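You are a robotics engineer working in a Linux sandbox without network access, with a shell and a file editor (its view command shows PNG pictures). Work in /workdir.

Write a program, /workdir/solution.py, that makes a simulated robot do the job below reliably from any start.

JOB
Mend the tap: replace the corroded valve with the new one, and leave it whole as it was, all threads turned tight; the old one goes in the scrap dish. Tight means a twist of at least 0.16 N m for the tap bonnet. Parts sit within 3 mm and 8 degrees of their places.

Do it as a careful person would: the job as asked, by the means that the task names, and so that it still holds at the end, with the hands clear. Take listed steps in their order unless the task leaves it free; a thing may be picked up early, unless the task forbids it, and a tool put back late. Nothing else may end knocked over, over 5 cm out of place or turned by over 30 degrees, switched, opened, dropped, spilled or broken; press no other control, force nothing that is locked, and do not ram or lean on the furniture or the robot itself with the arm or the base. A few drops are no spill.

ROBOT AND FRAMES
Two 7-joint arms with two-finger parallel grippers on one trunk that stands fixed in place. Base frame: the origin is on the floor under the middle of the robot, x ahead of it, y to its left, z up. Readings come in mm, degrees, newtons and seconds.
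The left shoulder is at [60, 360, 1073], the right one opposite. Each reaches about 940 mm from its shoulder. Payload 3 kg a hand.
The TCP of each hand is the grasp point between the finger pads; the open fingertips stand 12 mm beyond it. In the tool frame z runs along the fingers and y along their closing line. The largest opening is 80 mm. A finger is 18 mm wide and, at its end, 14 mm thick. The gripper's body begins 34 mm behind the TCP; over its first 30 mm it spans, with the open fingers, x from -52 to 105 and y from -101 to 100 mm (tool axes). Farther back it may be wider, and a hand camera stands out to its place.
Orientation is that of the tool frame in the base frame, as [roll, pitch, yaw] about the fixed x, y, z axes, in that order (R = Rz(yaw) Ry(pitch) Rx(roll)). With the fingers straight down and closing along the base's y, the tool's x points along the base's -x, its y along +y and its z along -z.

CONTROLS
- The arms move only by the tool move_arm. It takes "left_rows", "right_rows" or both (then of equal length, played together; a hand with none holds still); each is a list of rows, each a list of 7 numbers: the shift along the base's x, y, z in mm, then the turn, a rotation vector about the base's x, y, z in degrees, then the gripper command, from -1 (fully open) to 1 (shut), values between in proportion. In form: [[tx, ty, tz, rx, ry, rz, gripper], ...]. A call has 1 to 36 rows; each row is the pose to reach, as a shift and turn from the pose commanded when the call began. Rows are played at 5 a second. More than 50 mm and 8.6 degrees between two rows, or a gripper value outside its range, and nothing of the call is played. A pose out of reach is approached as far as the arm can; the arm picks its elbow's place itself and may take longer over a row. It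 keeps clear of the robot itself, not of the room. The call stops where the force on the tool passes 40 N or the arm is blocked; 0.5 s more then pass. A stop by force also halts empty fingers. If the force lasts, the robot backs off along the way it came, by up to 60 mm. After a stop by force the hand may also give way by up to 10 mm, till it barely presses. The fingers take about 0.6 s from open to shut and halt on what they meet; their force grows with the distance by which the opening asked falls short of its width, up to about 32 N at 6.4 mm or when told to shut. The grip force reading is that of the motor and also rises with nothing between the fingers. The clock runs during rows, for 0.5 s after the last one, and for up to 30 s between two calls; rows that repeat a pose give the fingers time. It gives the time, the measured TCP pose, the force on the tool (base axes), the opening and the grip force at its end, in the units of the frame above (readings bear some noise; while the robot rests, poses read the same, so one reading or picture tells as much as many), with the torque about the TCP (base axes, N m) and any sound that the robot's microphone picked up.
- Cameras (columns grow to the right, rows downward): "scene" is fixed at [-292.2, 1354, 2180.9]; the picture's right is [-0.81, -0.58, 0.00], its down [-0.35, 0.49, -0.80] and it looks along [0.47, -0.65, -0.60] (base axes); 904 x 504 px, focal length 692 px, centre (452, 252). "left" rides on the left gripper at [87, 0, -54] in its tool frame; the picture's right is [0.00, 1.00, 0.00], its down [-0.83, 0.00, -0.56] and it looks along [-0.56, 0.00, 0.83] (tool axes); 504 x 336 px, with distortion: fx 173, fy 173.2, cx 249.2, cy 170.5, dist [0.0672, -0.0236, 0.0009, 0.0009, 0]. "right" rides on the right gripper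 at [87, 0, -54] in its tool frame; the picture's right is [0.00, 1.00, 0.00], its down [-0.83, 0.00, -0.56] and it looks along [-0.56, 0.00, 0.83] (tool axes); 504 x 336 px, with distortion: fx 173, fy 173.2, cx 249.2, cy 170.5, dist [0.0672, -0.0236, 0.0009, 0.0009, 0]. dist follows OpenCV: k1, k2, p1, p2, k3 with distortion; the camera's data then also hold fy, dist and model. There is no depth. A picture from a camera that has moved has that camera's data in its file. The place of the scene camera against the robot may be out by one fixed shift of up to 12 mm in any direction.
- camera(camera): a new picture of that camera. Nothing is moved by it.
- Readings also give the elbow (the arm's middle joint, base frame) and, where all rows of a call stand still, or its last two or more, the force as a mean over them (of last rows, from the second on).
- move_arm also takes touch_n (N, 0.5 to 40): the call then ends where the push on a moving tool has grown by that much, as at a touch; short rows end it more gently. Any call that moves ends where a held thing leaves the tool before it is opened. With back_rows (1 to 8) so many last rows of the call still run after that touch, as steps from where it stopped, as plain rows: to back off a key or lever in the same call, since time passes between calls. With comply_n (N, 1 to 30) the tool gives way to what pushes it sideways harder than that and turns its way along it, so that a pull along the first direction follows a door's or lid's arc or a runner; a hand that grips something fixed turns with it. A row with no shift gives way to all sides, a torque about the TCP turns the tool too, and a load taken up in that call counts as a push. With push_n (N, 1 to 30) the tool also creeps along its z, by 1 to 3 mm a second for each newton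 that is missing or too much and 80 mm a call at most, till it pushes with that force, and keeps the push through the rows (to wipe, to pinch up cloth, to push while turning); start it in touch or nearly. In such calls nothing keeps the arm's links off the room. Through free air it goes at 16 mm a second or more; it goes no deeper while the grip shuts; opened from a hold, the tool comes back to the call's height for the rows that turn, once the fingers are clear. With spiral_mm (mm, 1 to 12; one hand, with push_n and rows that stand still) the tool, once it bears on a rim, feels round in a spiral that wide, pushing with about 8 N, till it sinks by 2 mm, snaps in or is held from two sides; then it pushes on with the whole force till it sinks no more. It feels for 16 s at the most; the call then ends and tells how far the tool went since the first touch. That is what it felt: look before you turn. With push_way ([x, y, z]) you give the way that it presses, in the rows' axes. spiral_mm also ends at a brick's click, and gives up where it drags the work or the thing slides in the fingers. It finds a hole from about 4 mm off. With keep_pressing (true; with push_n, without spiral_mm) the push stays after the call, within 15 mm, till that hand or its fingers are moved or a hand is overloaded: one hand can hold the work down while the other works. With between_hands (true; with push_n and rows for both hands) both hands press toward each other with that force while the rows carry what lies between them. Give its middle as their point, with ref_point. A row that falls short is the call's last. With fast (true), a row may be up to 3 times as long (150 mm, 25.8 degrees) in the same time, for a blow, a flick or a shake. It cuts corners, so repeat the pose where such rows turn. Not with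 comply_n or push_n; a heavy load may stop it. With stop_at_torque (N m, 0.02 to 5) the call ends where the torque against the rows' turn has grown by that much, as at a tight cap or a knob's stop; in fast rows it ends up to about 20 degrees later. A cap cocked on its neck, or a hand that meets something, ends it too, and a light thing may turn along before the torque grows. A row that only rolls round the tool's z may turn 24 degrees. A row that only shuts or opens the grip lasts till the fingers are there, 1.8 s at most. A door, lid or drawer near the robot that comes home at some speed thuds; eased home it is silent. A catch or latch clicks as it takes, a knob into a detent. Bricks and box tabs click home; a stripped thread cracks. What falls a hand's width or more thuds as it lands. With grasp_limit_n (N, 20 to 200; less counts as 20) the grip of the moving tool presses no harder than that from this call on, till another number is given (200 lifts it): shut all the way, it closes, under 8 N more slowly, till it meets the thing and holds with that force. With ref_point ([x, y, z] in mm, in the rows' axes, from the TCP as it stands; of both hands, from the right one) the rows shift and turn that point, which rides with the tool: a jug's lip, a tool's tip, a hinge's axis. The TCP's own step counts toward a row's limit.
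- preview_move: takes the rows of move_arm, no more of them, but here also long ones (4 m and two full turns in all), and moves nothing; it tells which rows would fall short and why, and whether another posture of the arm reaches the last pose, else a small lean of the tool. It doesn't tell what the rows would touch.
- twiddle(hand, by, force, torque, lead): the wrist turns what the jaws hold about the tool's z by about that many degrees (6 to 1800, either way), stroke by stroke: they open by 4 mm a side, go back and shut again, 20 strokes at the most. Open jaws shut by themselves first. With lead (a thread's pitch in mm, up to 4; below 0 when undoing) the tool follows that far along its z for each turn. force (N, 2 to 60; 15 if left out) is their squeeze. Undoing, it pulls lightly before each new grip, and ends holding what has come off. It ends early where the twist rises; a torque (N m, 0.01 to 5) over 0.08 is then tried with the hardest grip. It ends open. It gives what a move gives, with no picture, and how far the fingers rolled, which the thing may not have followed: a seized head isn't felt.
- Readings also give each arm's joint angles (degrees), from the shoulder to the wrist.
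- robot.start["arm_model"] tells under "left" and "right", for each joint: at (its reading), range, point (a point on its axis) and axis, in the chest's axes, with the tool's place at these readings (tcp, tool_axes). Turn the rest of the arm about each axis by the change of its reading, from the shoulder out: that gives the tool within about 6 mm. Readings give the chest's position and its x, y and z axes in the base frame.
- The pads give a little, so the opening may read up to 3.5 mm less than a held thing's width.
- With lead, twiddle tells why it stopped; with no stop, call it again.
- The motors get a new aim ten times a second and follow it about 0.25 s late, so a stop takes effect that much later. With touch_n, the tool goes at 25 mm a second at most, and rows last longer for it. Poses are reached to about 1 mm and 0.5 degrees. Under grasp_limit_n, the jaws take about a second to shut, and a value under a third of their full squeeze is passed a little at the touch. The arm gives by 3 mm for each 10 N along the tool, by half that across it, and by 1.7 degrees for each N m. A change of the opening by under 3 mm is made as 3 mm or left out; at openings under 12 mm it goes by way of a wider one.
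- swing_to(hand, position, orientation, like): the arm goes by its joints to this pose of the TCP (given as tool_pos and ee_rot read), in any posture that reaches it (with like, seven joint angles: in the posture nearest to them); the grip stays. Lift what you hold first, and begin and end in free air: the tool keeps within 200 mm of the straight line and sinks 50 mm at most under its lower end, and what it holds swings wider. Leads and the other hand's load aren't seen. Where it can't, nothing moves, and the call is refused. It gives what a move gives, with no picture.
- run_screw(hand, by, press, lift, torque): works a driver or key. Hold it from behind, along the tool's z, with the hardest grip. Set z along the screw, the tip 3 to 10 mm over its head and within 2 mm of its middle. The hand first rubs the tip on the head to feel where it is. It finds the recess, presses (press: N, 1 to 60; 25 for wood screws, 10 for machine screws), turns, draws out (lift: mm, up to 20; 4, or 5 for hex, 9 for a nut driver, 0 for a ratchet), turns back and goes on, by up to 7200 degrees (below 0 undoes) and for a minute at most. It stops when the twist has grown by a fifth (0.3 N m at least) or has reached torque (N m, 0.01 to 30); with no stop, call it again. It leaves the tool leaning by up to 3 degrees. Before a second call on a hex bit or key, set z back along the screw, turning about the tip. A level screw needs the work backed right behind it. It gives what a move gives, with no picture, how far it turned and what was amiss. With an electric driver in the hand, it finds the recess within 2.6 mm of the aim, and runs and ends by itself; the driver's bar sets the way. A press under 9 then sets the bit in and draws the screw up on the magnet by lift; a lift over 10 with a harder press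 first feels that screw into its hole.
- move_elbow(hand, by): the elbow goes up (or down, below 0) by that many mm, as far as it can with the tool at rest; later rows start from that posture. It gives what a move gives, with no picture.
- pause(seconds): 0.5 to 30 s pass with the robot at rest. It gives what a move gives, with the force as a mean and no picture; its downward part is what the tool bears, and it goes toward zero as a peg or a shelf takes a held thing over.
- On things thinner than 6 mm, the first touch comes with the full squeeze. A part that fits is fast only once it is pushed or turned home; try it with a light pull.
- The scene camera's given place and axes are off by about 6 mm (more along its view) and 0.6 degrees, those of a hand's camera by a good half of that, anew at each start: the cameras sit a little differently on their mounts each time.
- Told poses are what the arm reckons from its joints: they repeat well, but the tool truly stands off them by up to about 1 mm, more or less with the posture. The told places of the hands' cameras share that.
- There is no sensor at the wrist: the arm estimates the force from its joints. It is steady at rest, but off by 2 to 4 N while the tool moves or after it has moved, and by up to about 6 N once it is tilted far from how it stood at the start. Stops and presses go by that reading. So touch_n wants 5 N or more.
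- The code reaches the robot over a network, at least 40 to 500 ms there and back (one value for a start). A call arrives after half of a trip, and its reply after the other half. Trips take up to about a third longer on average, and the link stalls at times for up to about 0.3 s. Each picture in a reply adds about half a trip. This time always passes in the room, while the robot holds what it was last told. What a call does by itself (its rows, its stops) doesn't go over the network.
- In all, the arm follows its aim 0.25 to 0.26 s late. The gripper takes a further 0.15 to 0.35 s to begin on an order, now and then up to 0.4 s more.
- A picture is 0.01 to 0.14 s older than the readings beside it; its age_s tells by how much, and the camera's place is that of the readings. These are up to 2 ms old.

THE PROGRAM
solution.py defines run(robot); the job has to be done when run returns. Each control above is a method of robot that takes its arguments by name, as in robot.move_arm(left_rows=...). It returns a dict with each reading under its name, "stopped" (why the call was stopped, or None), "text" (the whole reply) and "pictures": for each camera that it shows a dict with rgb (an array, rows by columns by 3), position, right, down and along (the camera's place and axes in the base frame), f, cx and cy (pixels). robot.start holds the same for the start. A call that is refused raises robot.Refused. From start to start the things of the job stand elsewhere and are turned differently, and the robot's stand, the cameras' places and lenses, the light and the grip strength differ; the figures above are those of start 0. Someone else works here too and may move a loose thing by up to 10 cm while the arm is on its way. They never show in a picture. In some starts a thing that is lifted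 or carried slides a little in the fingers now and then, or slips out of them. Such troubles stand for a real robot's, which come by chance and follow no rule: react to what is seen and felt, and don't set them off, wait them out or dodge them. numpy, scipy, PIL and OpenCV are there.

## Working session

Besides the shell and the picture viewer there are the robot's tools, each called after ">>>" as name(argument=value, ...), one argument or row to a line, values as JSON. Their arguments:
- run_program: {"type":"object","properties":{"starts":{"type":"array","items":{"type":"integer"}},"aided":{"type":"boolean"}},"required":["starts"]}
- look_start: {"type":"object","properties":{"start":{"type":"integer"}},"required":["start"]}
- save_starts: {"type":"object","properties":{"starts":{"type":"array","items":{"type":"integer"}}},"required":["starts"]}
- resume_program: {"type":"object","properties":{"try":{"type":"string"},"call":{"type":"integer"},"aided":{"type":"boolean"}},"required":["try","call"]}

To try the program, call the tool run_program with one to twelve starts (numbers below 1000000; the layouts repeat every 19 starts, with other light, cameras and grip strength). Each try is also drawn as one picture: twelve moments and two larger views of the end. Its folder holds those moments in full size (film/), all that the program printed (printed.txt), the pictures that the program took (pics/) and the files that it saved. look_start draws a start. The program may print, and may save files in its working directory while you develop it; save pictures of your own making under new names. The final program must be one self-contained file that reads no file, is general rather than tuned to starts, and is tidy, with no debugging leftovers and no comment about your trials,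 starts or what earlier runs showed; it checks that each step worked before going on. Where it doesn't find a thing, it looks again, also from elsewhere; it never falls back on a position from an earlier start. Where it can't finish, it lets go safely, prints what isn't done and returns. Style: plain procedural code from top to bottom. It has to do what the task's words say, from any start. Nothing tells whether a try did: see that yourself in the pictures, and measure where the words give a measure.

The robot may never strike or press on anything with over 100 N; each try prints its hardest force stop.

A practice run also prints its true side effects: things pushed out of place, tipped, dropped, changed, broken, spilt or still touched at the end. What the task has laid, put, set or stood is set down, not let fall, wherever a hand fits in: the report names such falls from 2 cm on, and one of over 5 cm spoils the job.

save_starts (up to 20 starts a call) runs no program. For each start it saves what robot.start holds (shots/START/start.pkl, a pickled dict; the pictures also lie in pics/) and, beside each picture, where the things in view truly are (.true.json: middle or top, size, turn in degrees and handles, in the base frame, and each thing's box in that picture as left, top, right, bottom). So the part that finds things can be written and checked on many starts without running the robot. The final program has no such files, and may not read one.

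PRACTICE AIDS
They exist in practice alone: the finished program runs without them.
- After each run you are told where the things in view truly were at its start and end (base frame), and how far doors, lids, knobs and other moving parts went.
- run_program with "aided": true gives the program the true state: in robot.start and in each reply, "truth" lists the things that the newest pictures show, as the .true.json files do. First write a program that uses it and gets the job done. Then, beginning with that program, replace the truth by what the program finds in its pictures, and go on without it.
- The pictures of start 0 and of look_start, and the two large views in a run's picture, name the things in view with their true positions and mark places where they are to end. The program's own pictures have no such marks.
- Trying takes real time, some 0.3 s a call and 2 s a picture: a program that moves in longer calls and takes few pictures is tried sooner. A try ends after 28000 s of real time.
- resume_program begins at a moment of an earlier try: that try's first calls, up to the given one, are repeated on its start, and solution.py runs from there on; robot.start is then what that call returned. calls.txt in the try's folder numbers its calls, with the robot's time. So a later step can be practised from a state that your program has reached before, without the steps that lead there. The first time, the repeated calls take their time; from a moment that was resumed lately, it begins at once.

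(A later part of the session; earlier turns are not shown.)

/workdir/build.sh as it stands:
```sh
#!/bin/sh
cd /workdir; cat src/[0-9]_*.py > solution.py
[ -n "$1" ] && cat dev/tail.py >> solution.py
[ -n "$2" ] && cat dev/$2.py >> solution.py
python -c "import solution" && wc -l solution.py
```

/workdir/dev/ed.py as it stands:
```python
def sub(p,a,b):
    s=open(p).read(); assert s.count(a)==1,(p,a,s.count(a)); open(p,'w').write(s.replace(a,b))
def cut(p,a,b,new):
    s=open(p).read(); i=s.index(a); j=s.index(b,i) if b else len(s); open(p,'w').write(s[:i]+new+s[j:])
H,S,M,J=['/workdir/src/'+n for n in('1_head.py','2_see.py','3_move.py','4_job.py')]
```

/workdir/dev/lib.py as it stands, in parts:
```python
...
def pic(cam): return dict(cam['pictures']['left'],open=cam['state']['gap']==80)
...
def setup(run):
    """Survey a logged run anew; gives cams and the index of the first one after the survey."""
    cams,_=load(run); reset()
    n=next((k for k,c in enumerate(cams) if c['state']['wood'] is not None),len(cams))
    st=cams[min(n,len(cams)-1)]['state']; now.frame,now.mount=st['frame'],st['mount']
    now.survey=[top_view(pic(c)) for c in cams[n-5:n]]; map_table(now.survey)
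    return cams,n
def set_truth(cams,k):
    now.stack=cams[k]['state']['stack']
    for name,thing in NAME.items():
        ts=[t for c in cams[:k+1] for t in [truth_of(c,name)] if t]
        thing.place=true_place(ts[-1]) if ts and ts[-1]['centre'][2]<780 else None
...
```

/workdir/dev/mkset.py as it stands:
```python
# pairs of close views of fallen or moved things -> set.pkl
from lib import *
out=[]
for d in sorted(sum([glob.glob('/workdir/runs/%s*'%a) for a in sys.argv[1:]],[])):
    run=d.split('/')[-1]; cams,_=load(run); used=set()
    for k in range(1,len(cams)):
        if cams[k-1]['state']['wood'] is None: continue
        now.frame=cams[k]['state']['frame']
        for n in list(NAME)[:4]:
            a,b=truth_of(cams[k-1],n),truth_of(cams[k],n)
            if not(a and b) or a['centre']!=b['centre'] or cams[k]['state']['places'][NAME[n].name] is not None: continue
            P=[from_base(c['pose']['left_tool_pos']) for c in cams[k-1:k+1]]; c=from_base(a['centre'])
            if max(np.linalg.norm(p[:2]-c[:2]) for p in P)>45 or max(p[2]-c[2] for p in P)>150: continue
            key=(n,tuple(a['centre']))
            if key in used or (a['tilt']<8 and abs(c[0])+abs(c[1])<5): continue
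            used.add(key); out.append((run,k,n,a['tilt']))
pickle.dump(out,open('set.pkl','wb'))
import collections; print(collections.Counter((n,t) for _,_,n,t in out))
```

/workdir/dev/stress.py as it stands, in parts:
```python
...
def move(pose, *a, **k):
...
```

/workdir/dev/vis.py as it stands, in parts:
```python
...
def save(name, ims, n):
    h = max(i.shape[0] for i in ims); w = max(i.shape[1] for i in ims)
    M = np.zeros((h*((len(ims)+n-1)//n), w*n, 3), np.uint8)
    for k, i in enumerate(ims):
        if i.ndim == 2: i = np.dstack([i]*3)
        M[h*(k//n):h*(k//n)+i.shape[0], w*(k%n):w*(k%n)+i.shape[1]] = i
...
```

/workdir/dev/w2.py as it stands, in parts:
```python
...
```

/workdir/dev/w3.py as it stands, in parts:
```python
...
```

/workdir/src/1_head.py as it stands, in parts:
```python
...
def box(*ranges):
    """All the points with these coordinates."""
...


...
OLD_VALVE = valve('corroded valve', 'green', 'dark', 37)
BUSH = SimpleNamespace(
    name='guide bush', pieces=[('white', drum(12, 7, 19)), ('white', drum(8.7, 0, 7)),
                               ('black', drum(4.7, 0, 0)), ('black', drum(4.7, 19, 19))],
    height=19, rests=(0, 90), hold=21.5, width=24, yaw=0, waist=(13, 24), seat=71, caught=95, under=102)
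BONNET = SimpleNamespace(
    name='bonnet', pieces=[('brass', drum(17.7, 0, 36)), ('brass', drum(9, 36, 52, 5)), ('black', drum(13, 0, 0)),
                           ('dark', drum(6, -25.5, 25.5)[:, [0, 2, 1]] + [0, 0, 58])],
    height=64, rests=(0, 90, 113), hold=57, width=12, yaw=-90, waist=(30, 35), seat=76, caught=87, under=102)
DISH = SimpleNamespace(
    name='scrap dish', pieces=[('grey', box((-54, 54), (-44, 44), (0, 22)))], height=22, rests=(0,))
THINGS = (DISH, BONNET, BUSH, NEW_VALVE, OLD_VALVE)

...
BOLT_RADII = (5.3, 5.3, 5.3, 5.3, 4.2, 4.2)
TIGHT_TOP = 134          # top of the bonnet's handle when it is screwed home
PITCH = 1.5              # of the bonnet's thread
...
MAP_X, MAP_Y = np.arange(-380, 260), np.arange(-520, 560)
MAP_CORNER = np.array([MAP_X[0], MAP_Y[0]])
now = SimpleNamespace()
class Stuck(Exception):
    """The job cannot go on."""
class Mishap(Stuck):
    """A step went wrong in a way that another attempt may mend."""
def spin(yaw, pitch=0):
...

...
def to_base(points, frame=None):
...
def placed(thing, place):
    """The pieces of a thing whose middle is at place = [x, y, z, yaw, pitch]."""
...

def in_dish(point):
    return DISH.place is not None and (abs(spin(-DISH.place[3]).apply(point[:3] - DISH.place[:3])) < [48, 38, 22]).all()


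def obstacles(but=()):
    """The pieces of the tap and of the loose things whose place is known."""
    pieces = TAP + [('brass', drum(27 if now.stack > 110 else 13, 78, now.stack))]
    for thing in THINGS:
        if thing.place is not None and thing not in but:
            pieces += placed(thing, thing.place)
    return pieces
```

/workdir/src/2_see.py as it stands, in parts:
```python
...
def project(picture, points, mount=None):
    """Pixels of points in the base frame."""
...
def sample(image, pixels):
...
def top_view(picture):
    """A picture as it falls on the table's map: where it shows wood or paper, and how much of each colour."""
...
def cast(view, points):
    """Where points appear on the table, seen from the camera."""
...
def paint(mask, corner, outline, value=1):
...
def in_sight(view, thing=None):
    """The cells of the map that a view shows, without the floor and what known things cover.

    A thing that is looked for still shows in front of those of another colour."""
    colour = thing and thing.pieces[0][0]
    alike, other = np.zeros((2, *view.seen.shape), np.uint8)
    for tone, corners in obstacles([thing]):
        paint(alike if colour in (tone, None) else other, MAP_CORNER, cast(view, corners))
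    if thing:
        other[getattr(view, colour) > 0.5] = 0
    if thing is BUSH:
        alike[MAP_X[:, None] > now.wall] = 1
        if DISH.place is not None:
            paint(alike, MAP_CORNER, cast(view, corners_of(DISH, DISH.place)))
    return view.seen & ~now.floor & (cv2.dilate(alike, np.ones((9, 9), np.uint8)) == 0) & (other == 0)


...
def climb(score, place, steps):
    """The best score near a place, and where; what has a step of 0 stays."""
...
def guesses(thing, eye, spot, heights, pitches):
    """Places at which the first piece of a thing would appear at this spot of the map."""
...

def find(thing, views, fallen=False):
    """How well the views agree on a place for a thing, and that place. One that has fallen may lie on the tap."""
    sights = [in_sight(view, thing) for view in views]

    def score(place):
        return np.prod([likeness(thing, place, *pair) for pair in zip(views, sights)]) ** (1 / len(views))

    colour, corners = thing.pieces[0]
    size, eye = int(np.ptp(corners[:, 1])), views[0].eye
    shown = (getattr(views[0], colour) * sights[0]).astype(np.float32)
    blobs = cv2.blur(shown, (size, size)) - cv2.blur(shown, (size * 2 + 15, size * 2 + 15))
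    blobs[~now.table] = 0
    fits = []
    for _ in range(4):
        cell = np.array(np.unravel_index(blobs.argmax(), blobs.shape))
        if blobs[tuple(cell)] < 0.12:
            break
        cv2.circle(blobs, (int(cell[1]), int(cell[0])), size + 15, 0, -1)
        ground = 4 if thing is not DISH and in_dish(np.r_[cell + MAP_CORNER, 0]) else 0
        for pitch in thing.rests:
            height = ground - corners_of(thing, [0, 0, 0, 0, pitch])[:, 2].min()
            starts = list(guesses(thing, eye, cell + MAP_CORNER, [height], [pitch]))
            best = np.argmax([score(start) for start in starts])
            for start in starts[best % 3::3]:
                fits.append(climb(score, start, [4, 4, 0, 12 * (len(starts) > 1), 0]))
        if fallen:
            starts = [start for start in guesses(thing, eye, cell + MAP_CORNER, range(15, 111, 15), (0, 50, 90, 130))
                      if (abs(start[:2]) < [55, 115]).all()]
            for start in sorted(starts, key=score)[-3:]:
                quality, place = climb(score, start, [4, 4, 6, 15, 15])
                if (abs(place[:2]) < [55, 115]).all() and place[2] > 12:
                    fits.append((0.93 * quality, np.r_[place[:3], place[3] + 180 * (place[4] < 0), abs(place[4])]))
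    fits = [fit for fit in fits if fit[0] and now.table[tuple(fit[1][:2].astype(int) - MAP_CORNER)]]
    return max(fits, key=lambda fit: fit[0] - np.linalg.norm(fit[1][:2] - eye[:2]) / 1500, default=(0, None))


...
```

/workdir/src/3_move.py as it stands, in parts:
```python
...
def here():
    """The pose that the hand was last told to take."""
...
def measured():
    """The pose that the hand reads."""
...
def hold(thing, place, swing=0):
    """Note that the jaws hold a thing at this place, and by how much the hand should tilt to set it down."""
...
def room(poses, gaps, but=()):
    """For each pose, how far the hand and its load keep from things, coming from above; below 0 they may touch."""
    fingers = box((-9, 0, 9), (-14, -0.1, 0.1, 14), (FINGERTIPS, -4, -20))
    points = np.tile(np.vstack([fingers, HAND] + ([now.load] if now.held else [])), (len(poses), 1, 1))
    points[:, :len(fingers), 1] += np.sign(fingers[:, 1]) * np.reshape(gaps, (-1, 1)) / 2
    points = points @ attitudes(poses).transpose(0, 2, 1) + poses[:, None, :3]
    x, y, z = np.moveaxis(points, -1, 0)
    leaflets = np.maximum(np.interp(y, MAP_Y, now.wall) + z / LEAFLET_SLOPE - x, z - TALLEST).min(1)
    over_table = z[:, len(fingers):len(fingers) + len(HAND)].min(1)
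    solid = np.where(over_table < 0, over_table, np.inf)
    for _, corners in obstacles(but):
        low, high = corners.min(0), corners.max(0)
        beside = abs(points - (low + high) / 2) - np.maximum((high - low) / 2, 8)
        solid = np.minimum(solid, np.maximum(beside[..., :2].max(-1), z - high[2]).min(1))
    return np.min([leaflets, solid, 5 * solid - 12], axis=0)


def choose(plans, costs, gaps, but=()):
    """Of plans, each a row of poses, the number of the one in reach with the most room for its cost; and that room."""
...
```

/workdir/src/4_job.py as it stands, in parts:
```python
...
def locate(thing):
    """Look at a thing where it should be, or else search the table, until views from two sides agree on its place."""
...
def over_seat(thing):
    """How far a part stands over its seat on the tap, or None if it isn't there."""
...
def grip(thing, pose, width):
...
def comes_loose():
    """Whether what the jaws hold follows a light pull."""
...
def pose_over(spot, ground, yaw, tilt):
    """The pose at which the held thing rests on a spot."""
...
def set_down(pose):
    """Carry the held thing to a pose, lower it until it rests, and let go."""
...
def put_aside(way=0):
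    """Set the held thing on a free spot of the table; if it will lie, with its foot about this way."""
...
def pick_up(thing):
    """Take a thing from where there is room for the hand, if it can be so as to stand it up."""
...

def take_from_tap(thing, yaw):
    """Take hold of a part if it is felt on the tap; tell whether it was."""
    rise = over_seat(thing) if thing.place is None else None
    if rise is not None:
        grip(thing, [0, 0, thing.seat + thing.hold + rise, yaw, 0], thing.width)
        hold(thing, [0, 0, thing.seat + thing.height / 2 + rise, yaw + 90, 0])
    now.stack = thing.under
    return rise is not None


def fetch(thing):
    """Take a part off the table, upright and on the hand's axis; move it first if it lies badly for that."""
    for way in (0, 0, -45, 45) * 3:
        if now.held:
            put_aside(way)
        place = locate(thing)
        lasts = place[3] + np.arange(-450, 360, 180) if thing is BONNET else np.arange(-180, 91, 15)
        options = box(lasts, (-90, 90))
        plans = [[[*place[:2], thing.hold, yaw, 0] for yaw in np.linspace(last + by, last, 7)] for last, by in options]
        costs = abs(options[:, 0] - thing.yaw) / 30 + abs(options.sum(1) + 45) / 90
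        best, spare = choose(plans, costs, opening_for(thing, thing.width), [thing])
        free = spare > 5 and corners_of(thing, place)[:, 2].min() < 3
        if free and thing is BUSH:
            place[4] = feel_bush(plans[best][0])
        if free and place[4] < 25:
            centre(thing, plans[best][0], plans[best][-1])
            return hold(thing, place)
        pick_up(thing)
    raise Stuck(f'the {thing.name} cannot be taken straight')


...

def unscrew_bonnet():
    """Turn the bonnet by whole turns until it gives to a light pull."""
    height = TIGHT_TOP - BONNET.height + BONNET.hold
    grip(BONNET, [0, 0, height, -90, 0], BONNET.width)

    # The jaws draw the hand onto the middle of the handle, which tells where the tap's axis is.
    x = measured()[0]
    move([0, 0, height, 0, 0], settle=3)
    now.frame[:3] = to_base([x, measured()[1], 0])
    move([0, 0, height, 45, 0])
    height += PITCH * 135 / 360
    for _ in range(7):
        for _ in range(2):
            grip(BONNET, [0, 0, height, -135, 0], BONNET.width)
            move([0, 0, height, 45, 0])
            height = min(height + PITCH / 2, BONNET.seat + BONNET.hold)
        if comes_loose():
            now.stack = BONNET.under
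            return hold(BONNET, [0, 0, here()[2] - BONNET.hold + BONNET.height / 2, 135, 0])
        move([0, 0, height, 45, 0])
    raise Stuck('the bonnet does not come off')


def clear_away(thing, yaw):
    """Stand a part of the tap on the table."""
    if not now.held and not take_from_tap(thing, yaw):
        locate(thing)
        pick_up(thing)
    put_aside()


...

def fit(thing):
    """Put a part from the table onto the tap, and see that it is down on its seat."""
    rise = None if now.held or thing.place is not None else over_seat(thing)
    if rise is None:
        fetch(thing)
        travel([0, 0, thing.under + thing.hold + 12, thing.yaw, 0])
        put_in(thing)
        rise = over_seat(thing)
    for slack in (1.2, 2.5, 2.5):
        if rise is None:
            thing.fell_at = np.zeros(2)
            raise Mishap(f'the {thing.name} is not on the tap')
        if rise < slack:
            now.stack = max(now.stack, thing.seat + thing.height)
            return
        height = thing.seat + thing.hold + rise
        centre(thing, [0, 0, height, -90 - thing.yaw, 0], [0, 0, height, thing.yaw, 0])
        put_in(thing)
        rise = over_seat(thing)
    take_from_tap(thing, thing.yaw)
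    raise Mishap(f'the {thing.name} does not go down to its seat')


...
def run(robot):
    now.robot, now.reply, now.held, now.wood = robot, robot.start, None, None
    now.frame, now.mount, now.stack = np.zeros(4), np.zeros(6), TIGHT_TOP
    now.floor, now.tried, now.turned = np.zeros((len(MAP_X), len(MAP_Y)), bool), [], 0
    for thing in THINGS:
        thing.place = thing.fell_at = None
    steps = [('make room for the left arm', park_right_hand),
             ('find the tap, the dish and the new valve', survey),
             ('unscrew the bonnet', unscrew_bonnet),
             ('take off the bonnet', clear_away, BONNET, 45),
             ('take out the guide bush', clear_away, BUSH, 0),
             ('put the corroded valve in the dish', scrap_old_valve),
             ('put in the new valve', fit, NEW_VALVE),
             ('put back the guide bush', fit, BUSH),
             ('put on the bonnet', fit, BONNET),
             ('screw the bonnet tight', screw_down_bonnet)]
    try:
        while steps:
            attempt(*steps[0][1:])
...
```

```bash
cd /workdir/dev && python - <<'E'
from ed import *
sub(S,'''    for tone, corners in obstacles([thing]):
        paint(alike if colour in (tone, None) else other, MAP_CORNER, cast(view, corners))
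''','''    for tone, corners in obstacles([thing]):
        if tone != 'grey' or colour in (tone, None):
            paint(alike if colour in (tone, None) else other, MAP_CORNER, cast(view, corners))
''')
sub(S,'''        alike[MAP_X[:, None] > now.wall] = 1
''','''        labels, _ = ndimage.label((view.white > 0.5) | (MAP_X[:, None] > now.wall))
        alike[labels == labels[-1, 0]] = 1
''')
sub(S,'''            starts = [start for start in guesses(thing, eye, cell + MAP_CORNER, range(15, 111, 15), (0, 50, 90, 130))
                      if (abs(start[:2]) < [55, 115]).all()]
            for start in sorted(starts, key=score)[-3:]:
                quality, place = climb(score, start, [4, 4, 6, 15, 15])
                if (abs(place[:2]) < [55, 115]).all() and place[2] > 12:
''','''            starts = guesses(thing, eye, cell + MAP_CORNER, range(15, 111, 15), (0, 50, 90, 130))
            for start in sorted(filter(propped, starts), key=score)[-3:]:
                quality, place = climb(score, start, [4, 4, 6, 15, 15])
                if propped(place):
''')
sub(S,'''def find(thing''','''def propped(place):
    """Whether the tap or the dish could hold a thing up at this place."""
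    return place[2] > 12 and ((abs(place[:2]) < [55, 115]).all() or in_dish(place, 20))


def find(thing''')
sub(S,"One that has fallen may lie on the tap.","One that has fallen may lean on another.")
cut(H,"def in_dish(","def obstacles(",'''def in_dish(point, margin=0):
    """Whether a point lies within the dish's walls."""
    if DISH.place is None:
        return False
    return (abs(spin(-DISH.place[3]).apply(point[:3] - DISH.place[:3])) < np.add([50, 40, 22], margin)).all()


''')
sub(M,'''    for _, corners in obstacles(but):
        low, high''','''    solids = [corners for _, corners in obstacles([DISH, *but])]
    if DISH.place is not None:
        solids += list(spin(DISH.place[3]).apply(DISH_RIM)[:, None] + [*DISH.place[:2], 0])
    for corners in solids:
        low, high''')
sub(H,"THINGS = (","DISH_RIM = np.vstack([box((-54, 54), np.linspace(-44, 44, 7), (22,)), box(np.linspace(-38, 38, 6), (-44, 44), (22,))])\nTHINGS = (")
cut(J,"def unscrew_bonnet(","def clear_away(",'''def unscrew_bonnet():
    """Undo the tight bonnet; the jaws draw the hand onto the middle of its handle, which tells the tap's axis."""
    height = TIGHT_TOP - BONNET.height + BONNET.hold
    grip(BONNET, [0, 0, height, -90, 0], BONNET.width)
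    x = measured()[0]
    move([0, 0, height, 0, 0], settle=3)
    now.frame[:3] = to_base([x, measured()[1], 0])
    move([0, 0, height, 45, 0])
    undo_thread(height + PITCH * 135 / 360)


''')
sub(J,'''def take_from_tap(''','''def undo_thread(height):
    """Turn the bonnet back by whole turns until it gives to a light pull, and hold it."""
    for _ in range(7):
        for _ in range(2):
            grip(BONNET, [0, 0, height, -135, 0], BONNET.width)
            move([0, 0, height, 45, 0])
            height = min(height + PITCH / 2, BONNET.seat + BONNET.hold)
        if comes_loose():
            now.stack = BONNET.under
            return hold(BONNET, [0, 0, here()[2] - BONNET.hold + BONNET.height / 2, 135, 0])
        move([0, 0, height, 45, 0])
    raise Stuck('the bonnet does not come off')


def take_from_tap(''')
cut(J,"def take_from_tap(","def fetch(",'''def take_from_tap(thing):
    """Take hold of a part if it is felt on the tap; tell whether it was."""
    rise = over_seat(thing) if thing.place is None else None
    if rise is not None and thing is BONNET:
        undo_thread(thing.seat + thing.hold + rise)
    elif rise is not None:
        grip(thing, [0, 0, thing.seat + thing.hold + rise, 0, 0], thing.width)
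        hold(thing, [0, 0, thing.seat + thing.height / 2 + rise, 0, 0])
    now.stack = thing.under
    return rise is not None


''')
cut(J,"def clear_away(","def fit(",'''def clear_away(thing):
    """Stand a part of the tap on the table."""
    if not now.held and not take_from_tap(thing):
        locate(thing)
        pick_up(thing)
    put_aside()


def scrap_old_valve():
    """Set the corroded valve in the dish, and see that it is there. If it fell in, try to set it down anew."""
    locate(DISH)
    if not now.held and not take_from_tap(OLD_VALVE):
        if in_dish(locate(OLD_VALVE)) and (OLD_VALVE.fell_at is None or len(now.tried) > 1):
            return now.tried.clear()
        pick_up(OLD_VALVE)
    options = box((0, -20, 20), (0, -12, 12), range(-90, 31, 15), (0, 10, 20, 30))
    plans = [[pose_over(DISH.place[:2] + spin(DISH.place[3]).apply([x, y, 0])[:2], 4, yaw, tilt)]
             for x, y, yaw, tilt in options]
    best, spare = choose(plans, abs(options - [0, 0, -20, 0]) @ [0.1, 0.15, 0.02, 0.2], 30)
    if spare < -40:
        put_aside()
        raise Mishap('the scrap dish is out of reach')
    set_down(plans[best][0])
    locate(DISH)
    if not in_dish(locate(OLD_VALVE)):
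        raise Mishap('the corroded valve is not in the dish')


''')
sub(J,"    take_from_tap(thing, thing.yaw)\n","    take_from_tap(thing)\n")
sub(J,"clear_away, BONNET, 45)","clear_away, BONNET)")
sub(J,"clear_away, BUSH, 0)","clear_away, BUSH)")
E
python mkset.py 022 024 025 026; python t2.py 'valve' up;  python t2.py bonnet up; python w2.py
```

```text
Counter({('new valve', 0): 84, ('guide bush', 90): 69, ('guide bush', 0): 51, ('tap bonnet', 0): 39, ('new valve', 97): 30, ('guide bush', 180): 18, ('corroded valve', 0): 17, ('corroded valve', 97): 6, ('tap bonnet', 113): 5, ('guide bush', 66): 4, ('new valve', 107): 1, ('corroded valve', 101): 1, ('new valve', 105): 1, ('tap bonnet', 81): 1, ('tap bonnet', 91): 1, ('new valve', 104): 1})
22 102 9 corrod q0.82 e35.1 h0 pitch 153 true [ -34 -252   26    0]
22 114 9 corrod q0.84 e30.7 h0 pitch 157 true [ -56 -231   25    0]
22 120 9 corrod q0.84 e5.8 h0 pitch 174 true [ -46 -260   25    0]
22 121 9 corrod q0.78 e26.3 h0 pitch 154 true [ -22 -255   25    0]
22 122 9 corrod q0.82 e7.4 h0 pitch 177 true [ -17 -215   26    0]
22 123 9 corrod q0.83 e31.8 h0 pitch 157 true [ -61 -262   26    0]
24 0 11 corrod q0.84 e24.9 h0 pitch 147 true [ -46 -239   25    0]
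24 4 17 corrod q0.82 e7.7 h0 pitch 173 true [ -68 -258   25    0]
24 6 11 corrod q0.79 e3.6 h31 pitch 125 true [-16 -90  14 101]
24 7 20 new va q0.85 e1.5 h43 pitch 97 true [-72 -39   7  97]
24 7 22 new va q0.82 e1.7 h38 pitch 97 true [-133  -64    7   97]
25 0 11 corrod q0.86 e33.5 h0 pitch 143 true [ -46 -238   25    0]
25 0 19 new va q0.63 e6.0 h0 pitch 10 true [-30  -8  29   0]
25 4 9 corrod q0.83 e7.6 h0 pitch 175 true [ -69 -259   25    0]
25 4 17 new va q0.88 e1.0 h26 pitch 97 true [-88  75   6  97]
25 4 19 new va q0.84 e0.9 h81 pitch 97 true [-127  132    6   97]
25 4 22 new va q0.82 e0.6 h35 pitch 97 true [-131  153    6   97]
25 4 27 new va q0.85 e1.0 h35 pitch 97 true [-49 107   6  97]
25 4 29 new va q0.84 e1.2 h38 pitch 97 true [-119  148    6   97]
25 5 17 new va q0.80 e1.4 h37 pitch 97 true [-116 -188    6   97]
25 6 12 corrod q0.82 e4.5 h0 pitch 173 true [ -46 -260   26    0]
25 7 9 corrod q0.83 e32.2 h0 pitch 162 true [ -34 -252   26    0]
26 14 11 corrod q0.71 e6.6 h14 pitch 97 true [-71  -2   7  97]
26 15 19 new va q0.76 e1.4 h25 pitch 97 true [-100 -260    6   97]
26 6 13 corrod q0.81 e5.1 h0 pitch 183 true [ -45 -260   26    0]
26 8 16 corrod q0.81 e9.3 h0 pitch 177 true [ -14 -215   25    0]
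26 9 14 corrod q0.84 e1.6 h22 pitch 97 true [-99 -61   6  97]
26 9 17 corrod q0.87 e1.9 h73 pitch 97 true [ -72 -271   10   97]
26 9 23 new va q0.67 e6.1 h6 pitch 97 true [-37 -13  12 104]
141 q min/med 0.62 0.84 mean e,h,dp,t [ 2.91  5.14 16.84  0.28]
25 0 82 tap bo q0.77 e4.5 h86 pitch 90 true [-151 -100   22   81]
46 q min/med 0.77 0.9 mean e,h,dp,t [1.07 2.02 0.22 0.38]
025_start3 0.65F 0.72F 0.64F 0.64F 0.68F 0.75F 0.67F 0.61F 0.57F 0.75 0.68F 0.79
025_start0 0.81 0.16F 0.21F 0.76 0.00F 0.78 0.75 0.76
025_start7 0.00F 0.00F 0.68F 0.00F 0.00F 0.27F 0.11F 0.00F 0.66F 0.52F 0.00F 0.24F 0.23F 0.57F
025_start2 0.00F 0.00F 0.00F 0.00F 0.20 0.32 0.16F 0.34F 0.00F 0.00F 0.00F 0.00F 0.00F 0.00F
```

```bash
cd /workdir/dev && python w3.py 025_start3:25,26 025_start7:28,34 025_start2:51,52; cp ../pics/a.png ../pics/b.png; python - <<'E'
from lib import *
rows=[]
for run,k in (('022_start102',9),('022_start114',9),('025_start0',11),('026_start14',19),('026_start14',20),('026_start13',12)):
    cams,n=setup(run); set_truth(cams,k); t=OLD_VALVE.place; OLD_VALVE.place=None; p=pic(cams[k]); v=top_view(p)
    q,pl=find(OLD_VALVE,[v]); print(q,pl.round())
    i,j=(cast(v,t[None,:3])[0]-MAP_CORNER).astype(int); w=np.s_[i-30:i+30,j-30:j+30]
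    x,y,z=np.broadcast_arrays(MAP_X[:,None],MAP_Y,0); rgb=cv2.resize(sample(p['rgb'],project(p,to_base(np.stack([x,y,z],-1))))[w],None,fx=3,fy=3)
    for _,c in placed(OLD_VALVE,pl): cv2.polylines(rgb,[cv2.convexHull(((cast(v,c)-MAP_CORNER-[i-30,j-30]+.5)*3)[:,::-1].astype(np.int32))],True,(255,0,0),1)
    rows.append([rgb]+[cv2.resize((np.clip(m[w],0,1)*255).astype(np.uint8),None,fx=3,fy=3) for m in (v.green,v.black)])
save('a',[r[k] for k in range(3) for r in rows],len(rows))
a,b=cv2.imread('/workdir/pics/a.png'),cv2.imread('/workdir/pics/b.png'); cv2.imwrite('/workdir/pics/a.png',np.vstack([b,a]))
E
```

```text
025_start3 25 0.65 [ 52.  77. 117.  97.  88.]
025_start3 26 0.72 [-16.  11.  95. 160. 150.]
025_start7 28 0.68 [ 20.  54.  94. 179. 136.]
025_start7 34 0.66 [ 23.   4. 139. 172. 141.]
025_start2 51 0.2 [-81. 140.  12. 278.  90.]
025_start2 52 0.32 [-82. 139.  12.  38.  90.]
0.8577814864699154 [ -25. -250.   11.   14.   97.]
0.830988083112055 [ -51. -230.   11.   20.   97.]
0.8760465656977935 [ -40. -237.   11.   16.   97.]
0.8732654397954608 [  -5. -183.   11.  333.   97.]
0.8629306282897806 [  -5. -181.   11.  329.   97.]
0.8313739601962743 [  30. -308.   11.  334.   97.]
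```

View /workdir/pics/a.png

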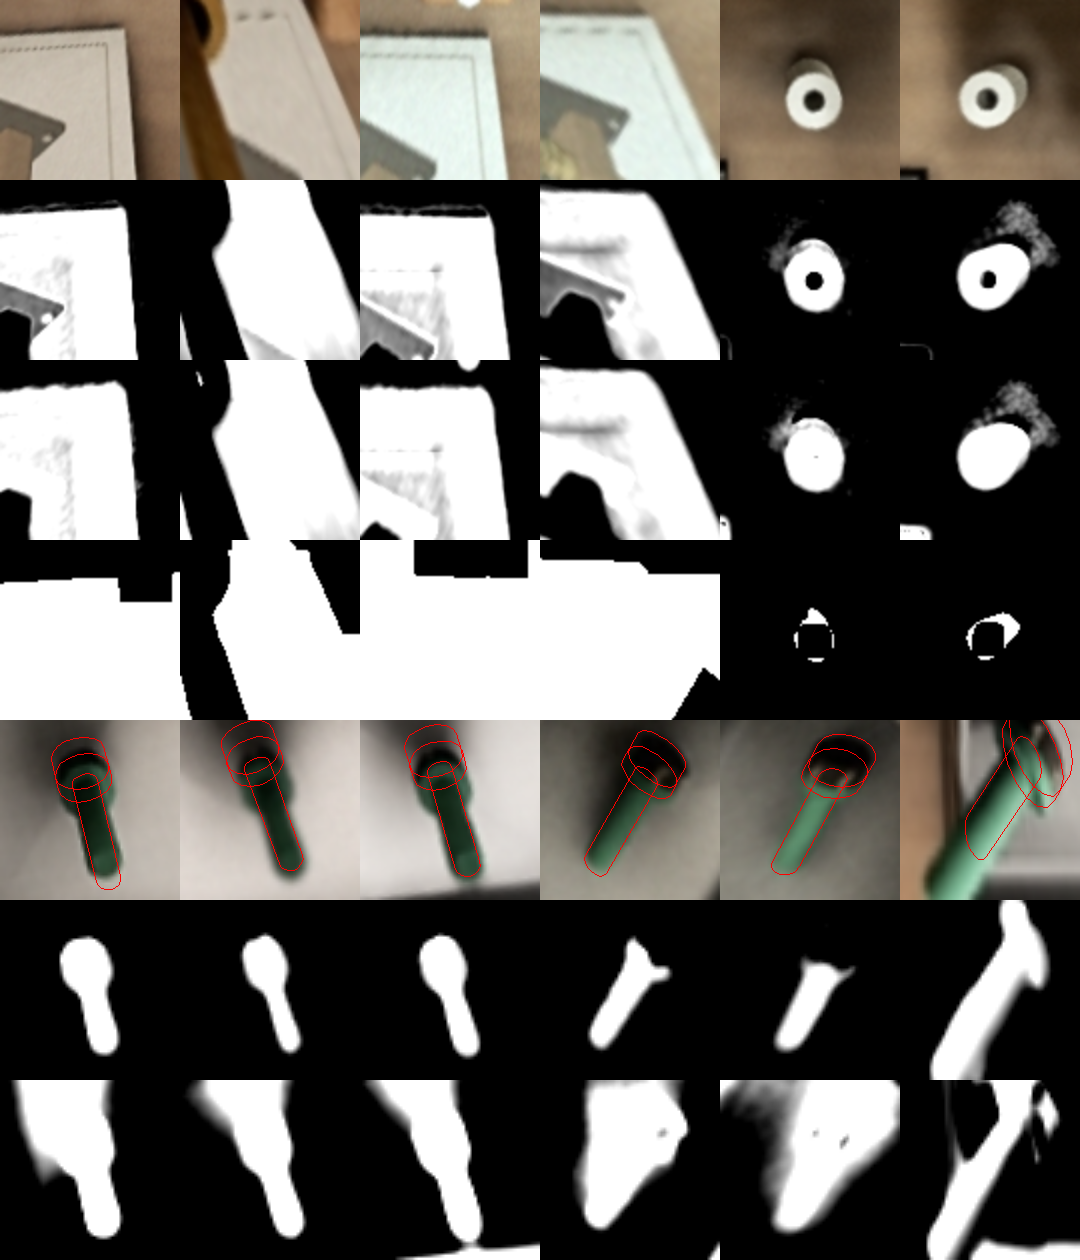

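```bash
cd /workdir/dev && python - <<'E'
from ed import *
sub(S,"(view.white > 0.5) | (MAP_X[:, None] > now.wall))","(view.white > 0.5) | (MAP_X[:, None] >= now.wall))")
sub(S,"return place[2] > 12 and ((abs(place[:2]) < [55, 115]).all() or in_dish(place, 20))","on_tap = (abs(place[:2]) < [55, 115]).all()\n    return place[2] > 12 and (on_tap or in_dish(place, 20) and abs(place[4]) < 110)")
E
python t2.py 'corroded' up; python w2.py; python t2.py bush up | grep -v " 180\]"
```

```text
24 0 11 corrod q0.76 e15.0 h0 pitch 97 true [ -46 -239   25    0]
24 6 11 corrod q0.79 e3.6 h31 pitch 125 true [-16 -90  14 101]
25 0 11 corrod q0.76 e14.9 h0 pitch 97 true [ -46 -238   25    0]
26 14 11 corrod q0.71 e6.6 h14 pitch 97 true [-71  -2   7  97]
26 9 14 corrod q0.84 e1.6 h22 pitch 97 true [-99 -61   6  97]
26 9 17 corrod q0.87 e1.9 h73 pitch 97 true [ -72 -271   10   97]
24 q min/med 0.71 0.79 mean e,h,dp,t [2.77 7.05 9.09 0.27]
025_start3 0.77 0.60 0.73 0.74 0.85 0.72 0.73F 0.73 0.74 0.75 0.47 0.79
025_start0 0.81 0.16F 0.21F 0.76 0.00F 0.78 0.75 0.76
025_start7 0.22F 0.00F 0.25F 0.00F 0.35F 0.27F 0.18F 0.00F 0.23F 0.00F 0.31F 0.24F 0.23F 0.00F
025_start2 0.31F 0.00F 0.00F 0.00F 0.80 0.79 0.16F 0.00F 0.00F 0.00F 0.25F 0.26F 0.00F 0.19F
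24 0 33 guide  q0.73 e2.3 h5 pitch 90 true [-93 150  10  66]
24 2 31 guide  q0.73 e2.2 h6 pitch 90 true [-98 151  10  66]
24 4 37 guide  q0.71 e1.7 h29 pitch 90 true [-143  -70   10   66]
25 3 35 guide  q0.51 e3.3 h0 pitch 50 true [-38 -10  17   0]
25 6 71 guide  q0.75 e2.8 h15 pitch 90 true [-41 168  11  66]
142 q min/med 0.51 0.78 mean e,h,dp,t [ 1.63  1.35 23.85  0.18]
```

```bash
cd /workdir/dev && python - <<'E'
from ed import *
cut(S,"        ground = 4 if thing","            height = ground",'''        spot = cell + MAP_CORNER
        grounds = [DISH_FLOOR if in_dish(np.r_[spot, 0]) and thing is not DISH else 0]
        grounds += [PLATE_TOP] * (fallen and propped([*spot, 20, 0, 0]))
        for ground, pitch in itertools.product(grounds, thing.rests):
''')
sub(S,"guesses(thing, eye, cell + MAP_CORNER, [height], [pitch])","guesses(thing, eye, spot, [height], [pitch])")
sub(S,"guesses(thing, eye, cell + MAP_CORNER, range","guesses(thing, eye, spot, range")
sub(S,"propped([*spot, 20, 0, 0]))","bool((abs(spot) < [65, 125]).all()))")
sub(H,"TIGHT_TOP = 134 ","PLATE_TOP = 8.5\nDISH_FLOOR = 4\nTIGHT_TOP = 134 ")
sub(J,"[:2], 4, yaw, tilt)]","[:2], DISH_FLOOR, yaw, tilt)]")
E
python t2.py '' up | grep -v " 180\]" | grep -v -E "new va.*pitch 97 true.* 97\]"; cd ..; ./build.sh dev stress
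```

```text
24 0 11 corrod q0.76 e15.0 h0 pitch 97 true [ -46 -239   25    0]
24 0 33 guide  q0.73 e2.3 h5 pitch 90 true [-93 150  10  66]
24 2 31 guide  q0.73 e2.2 h6 pitch 90 true [-98 151  10  66]
24 4 37 guide  q0.71 e1.7 h29 pitch 90 true [-143  -70   10   66]
24 6 11 corrod q0.79 e3.6 h31 pitch 125 true [-16 -90  14 101]
25 0 11 corrod q0.76 e14.9 h0 pitch 97 true [ -46 -238   25    0]
25 0 19 new va q0.63 e6.0 h0 pitch 10 true [-30  -8  29   0]
25 0 82 tap bo q0.77 e4.5 h86 pitch 90 true [-151 -100   22   81]
25 6 71 guide  q0.75 e2.8 h15 pitch 90 true [-41 168  11  66]
26 14 11 corrod q0.71 e6.6 h14 pitch 97 true [-71  -2   7  97]
26 9 14 corrod q0.84 e1.6 h22 pitch 97 true [-99 -61   6  97]
26 9 17 corrod q0.87 e1.9 h73 pitch 97 true [ -72 -271   10   97]
26 9 23 new va q0.69 e5.4 h5 pitch 97 true [-37 -13  12 104]
329 q min/med 0.56 0.82 mean e,h,dp,t [ 1.43  3.06 10.97  0.25]
1187 solution.py
```

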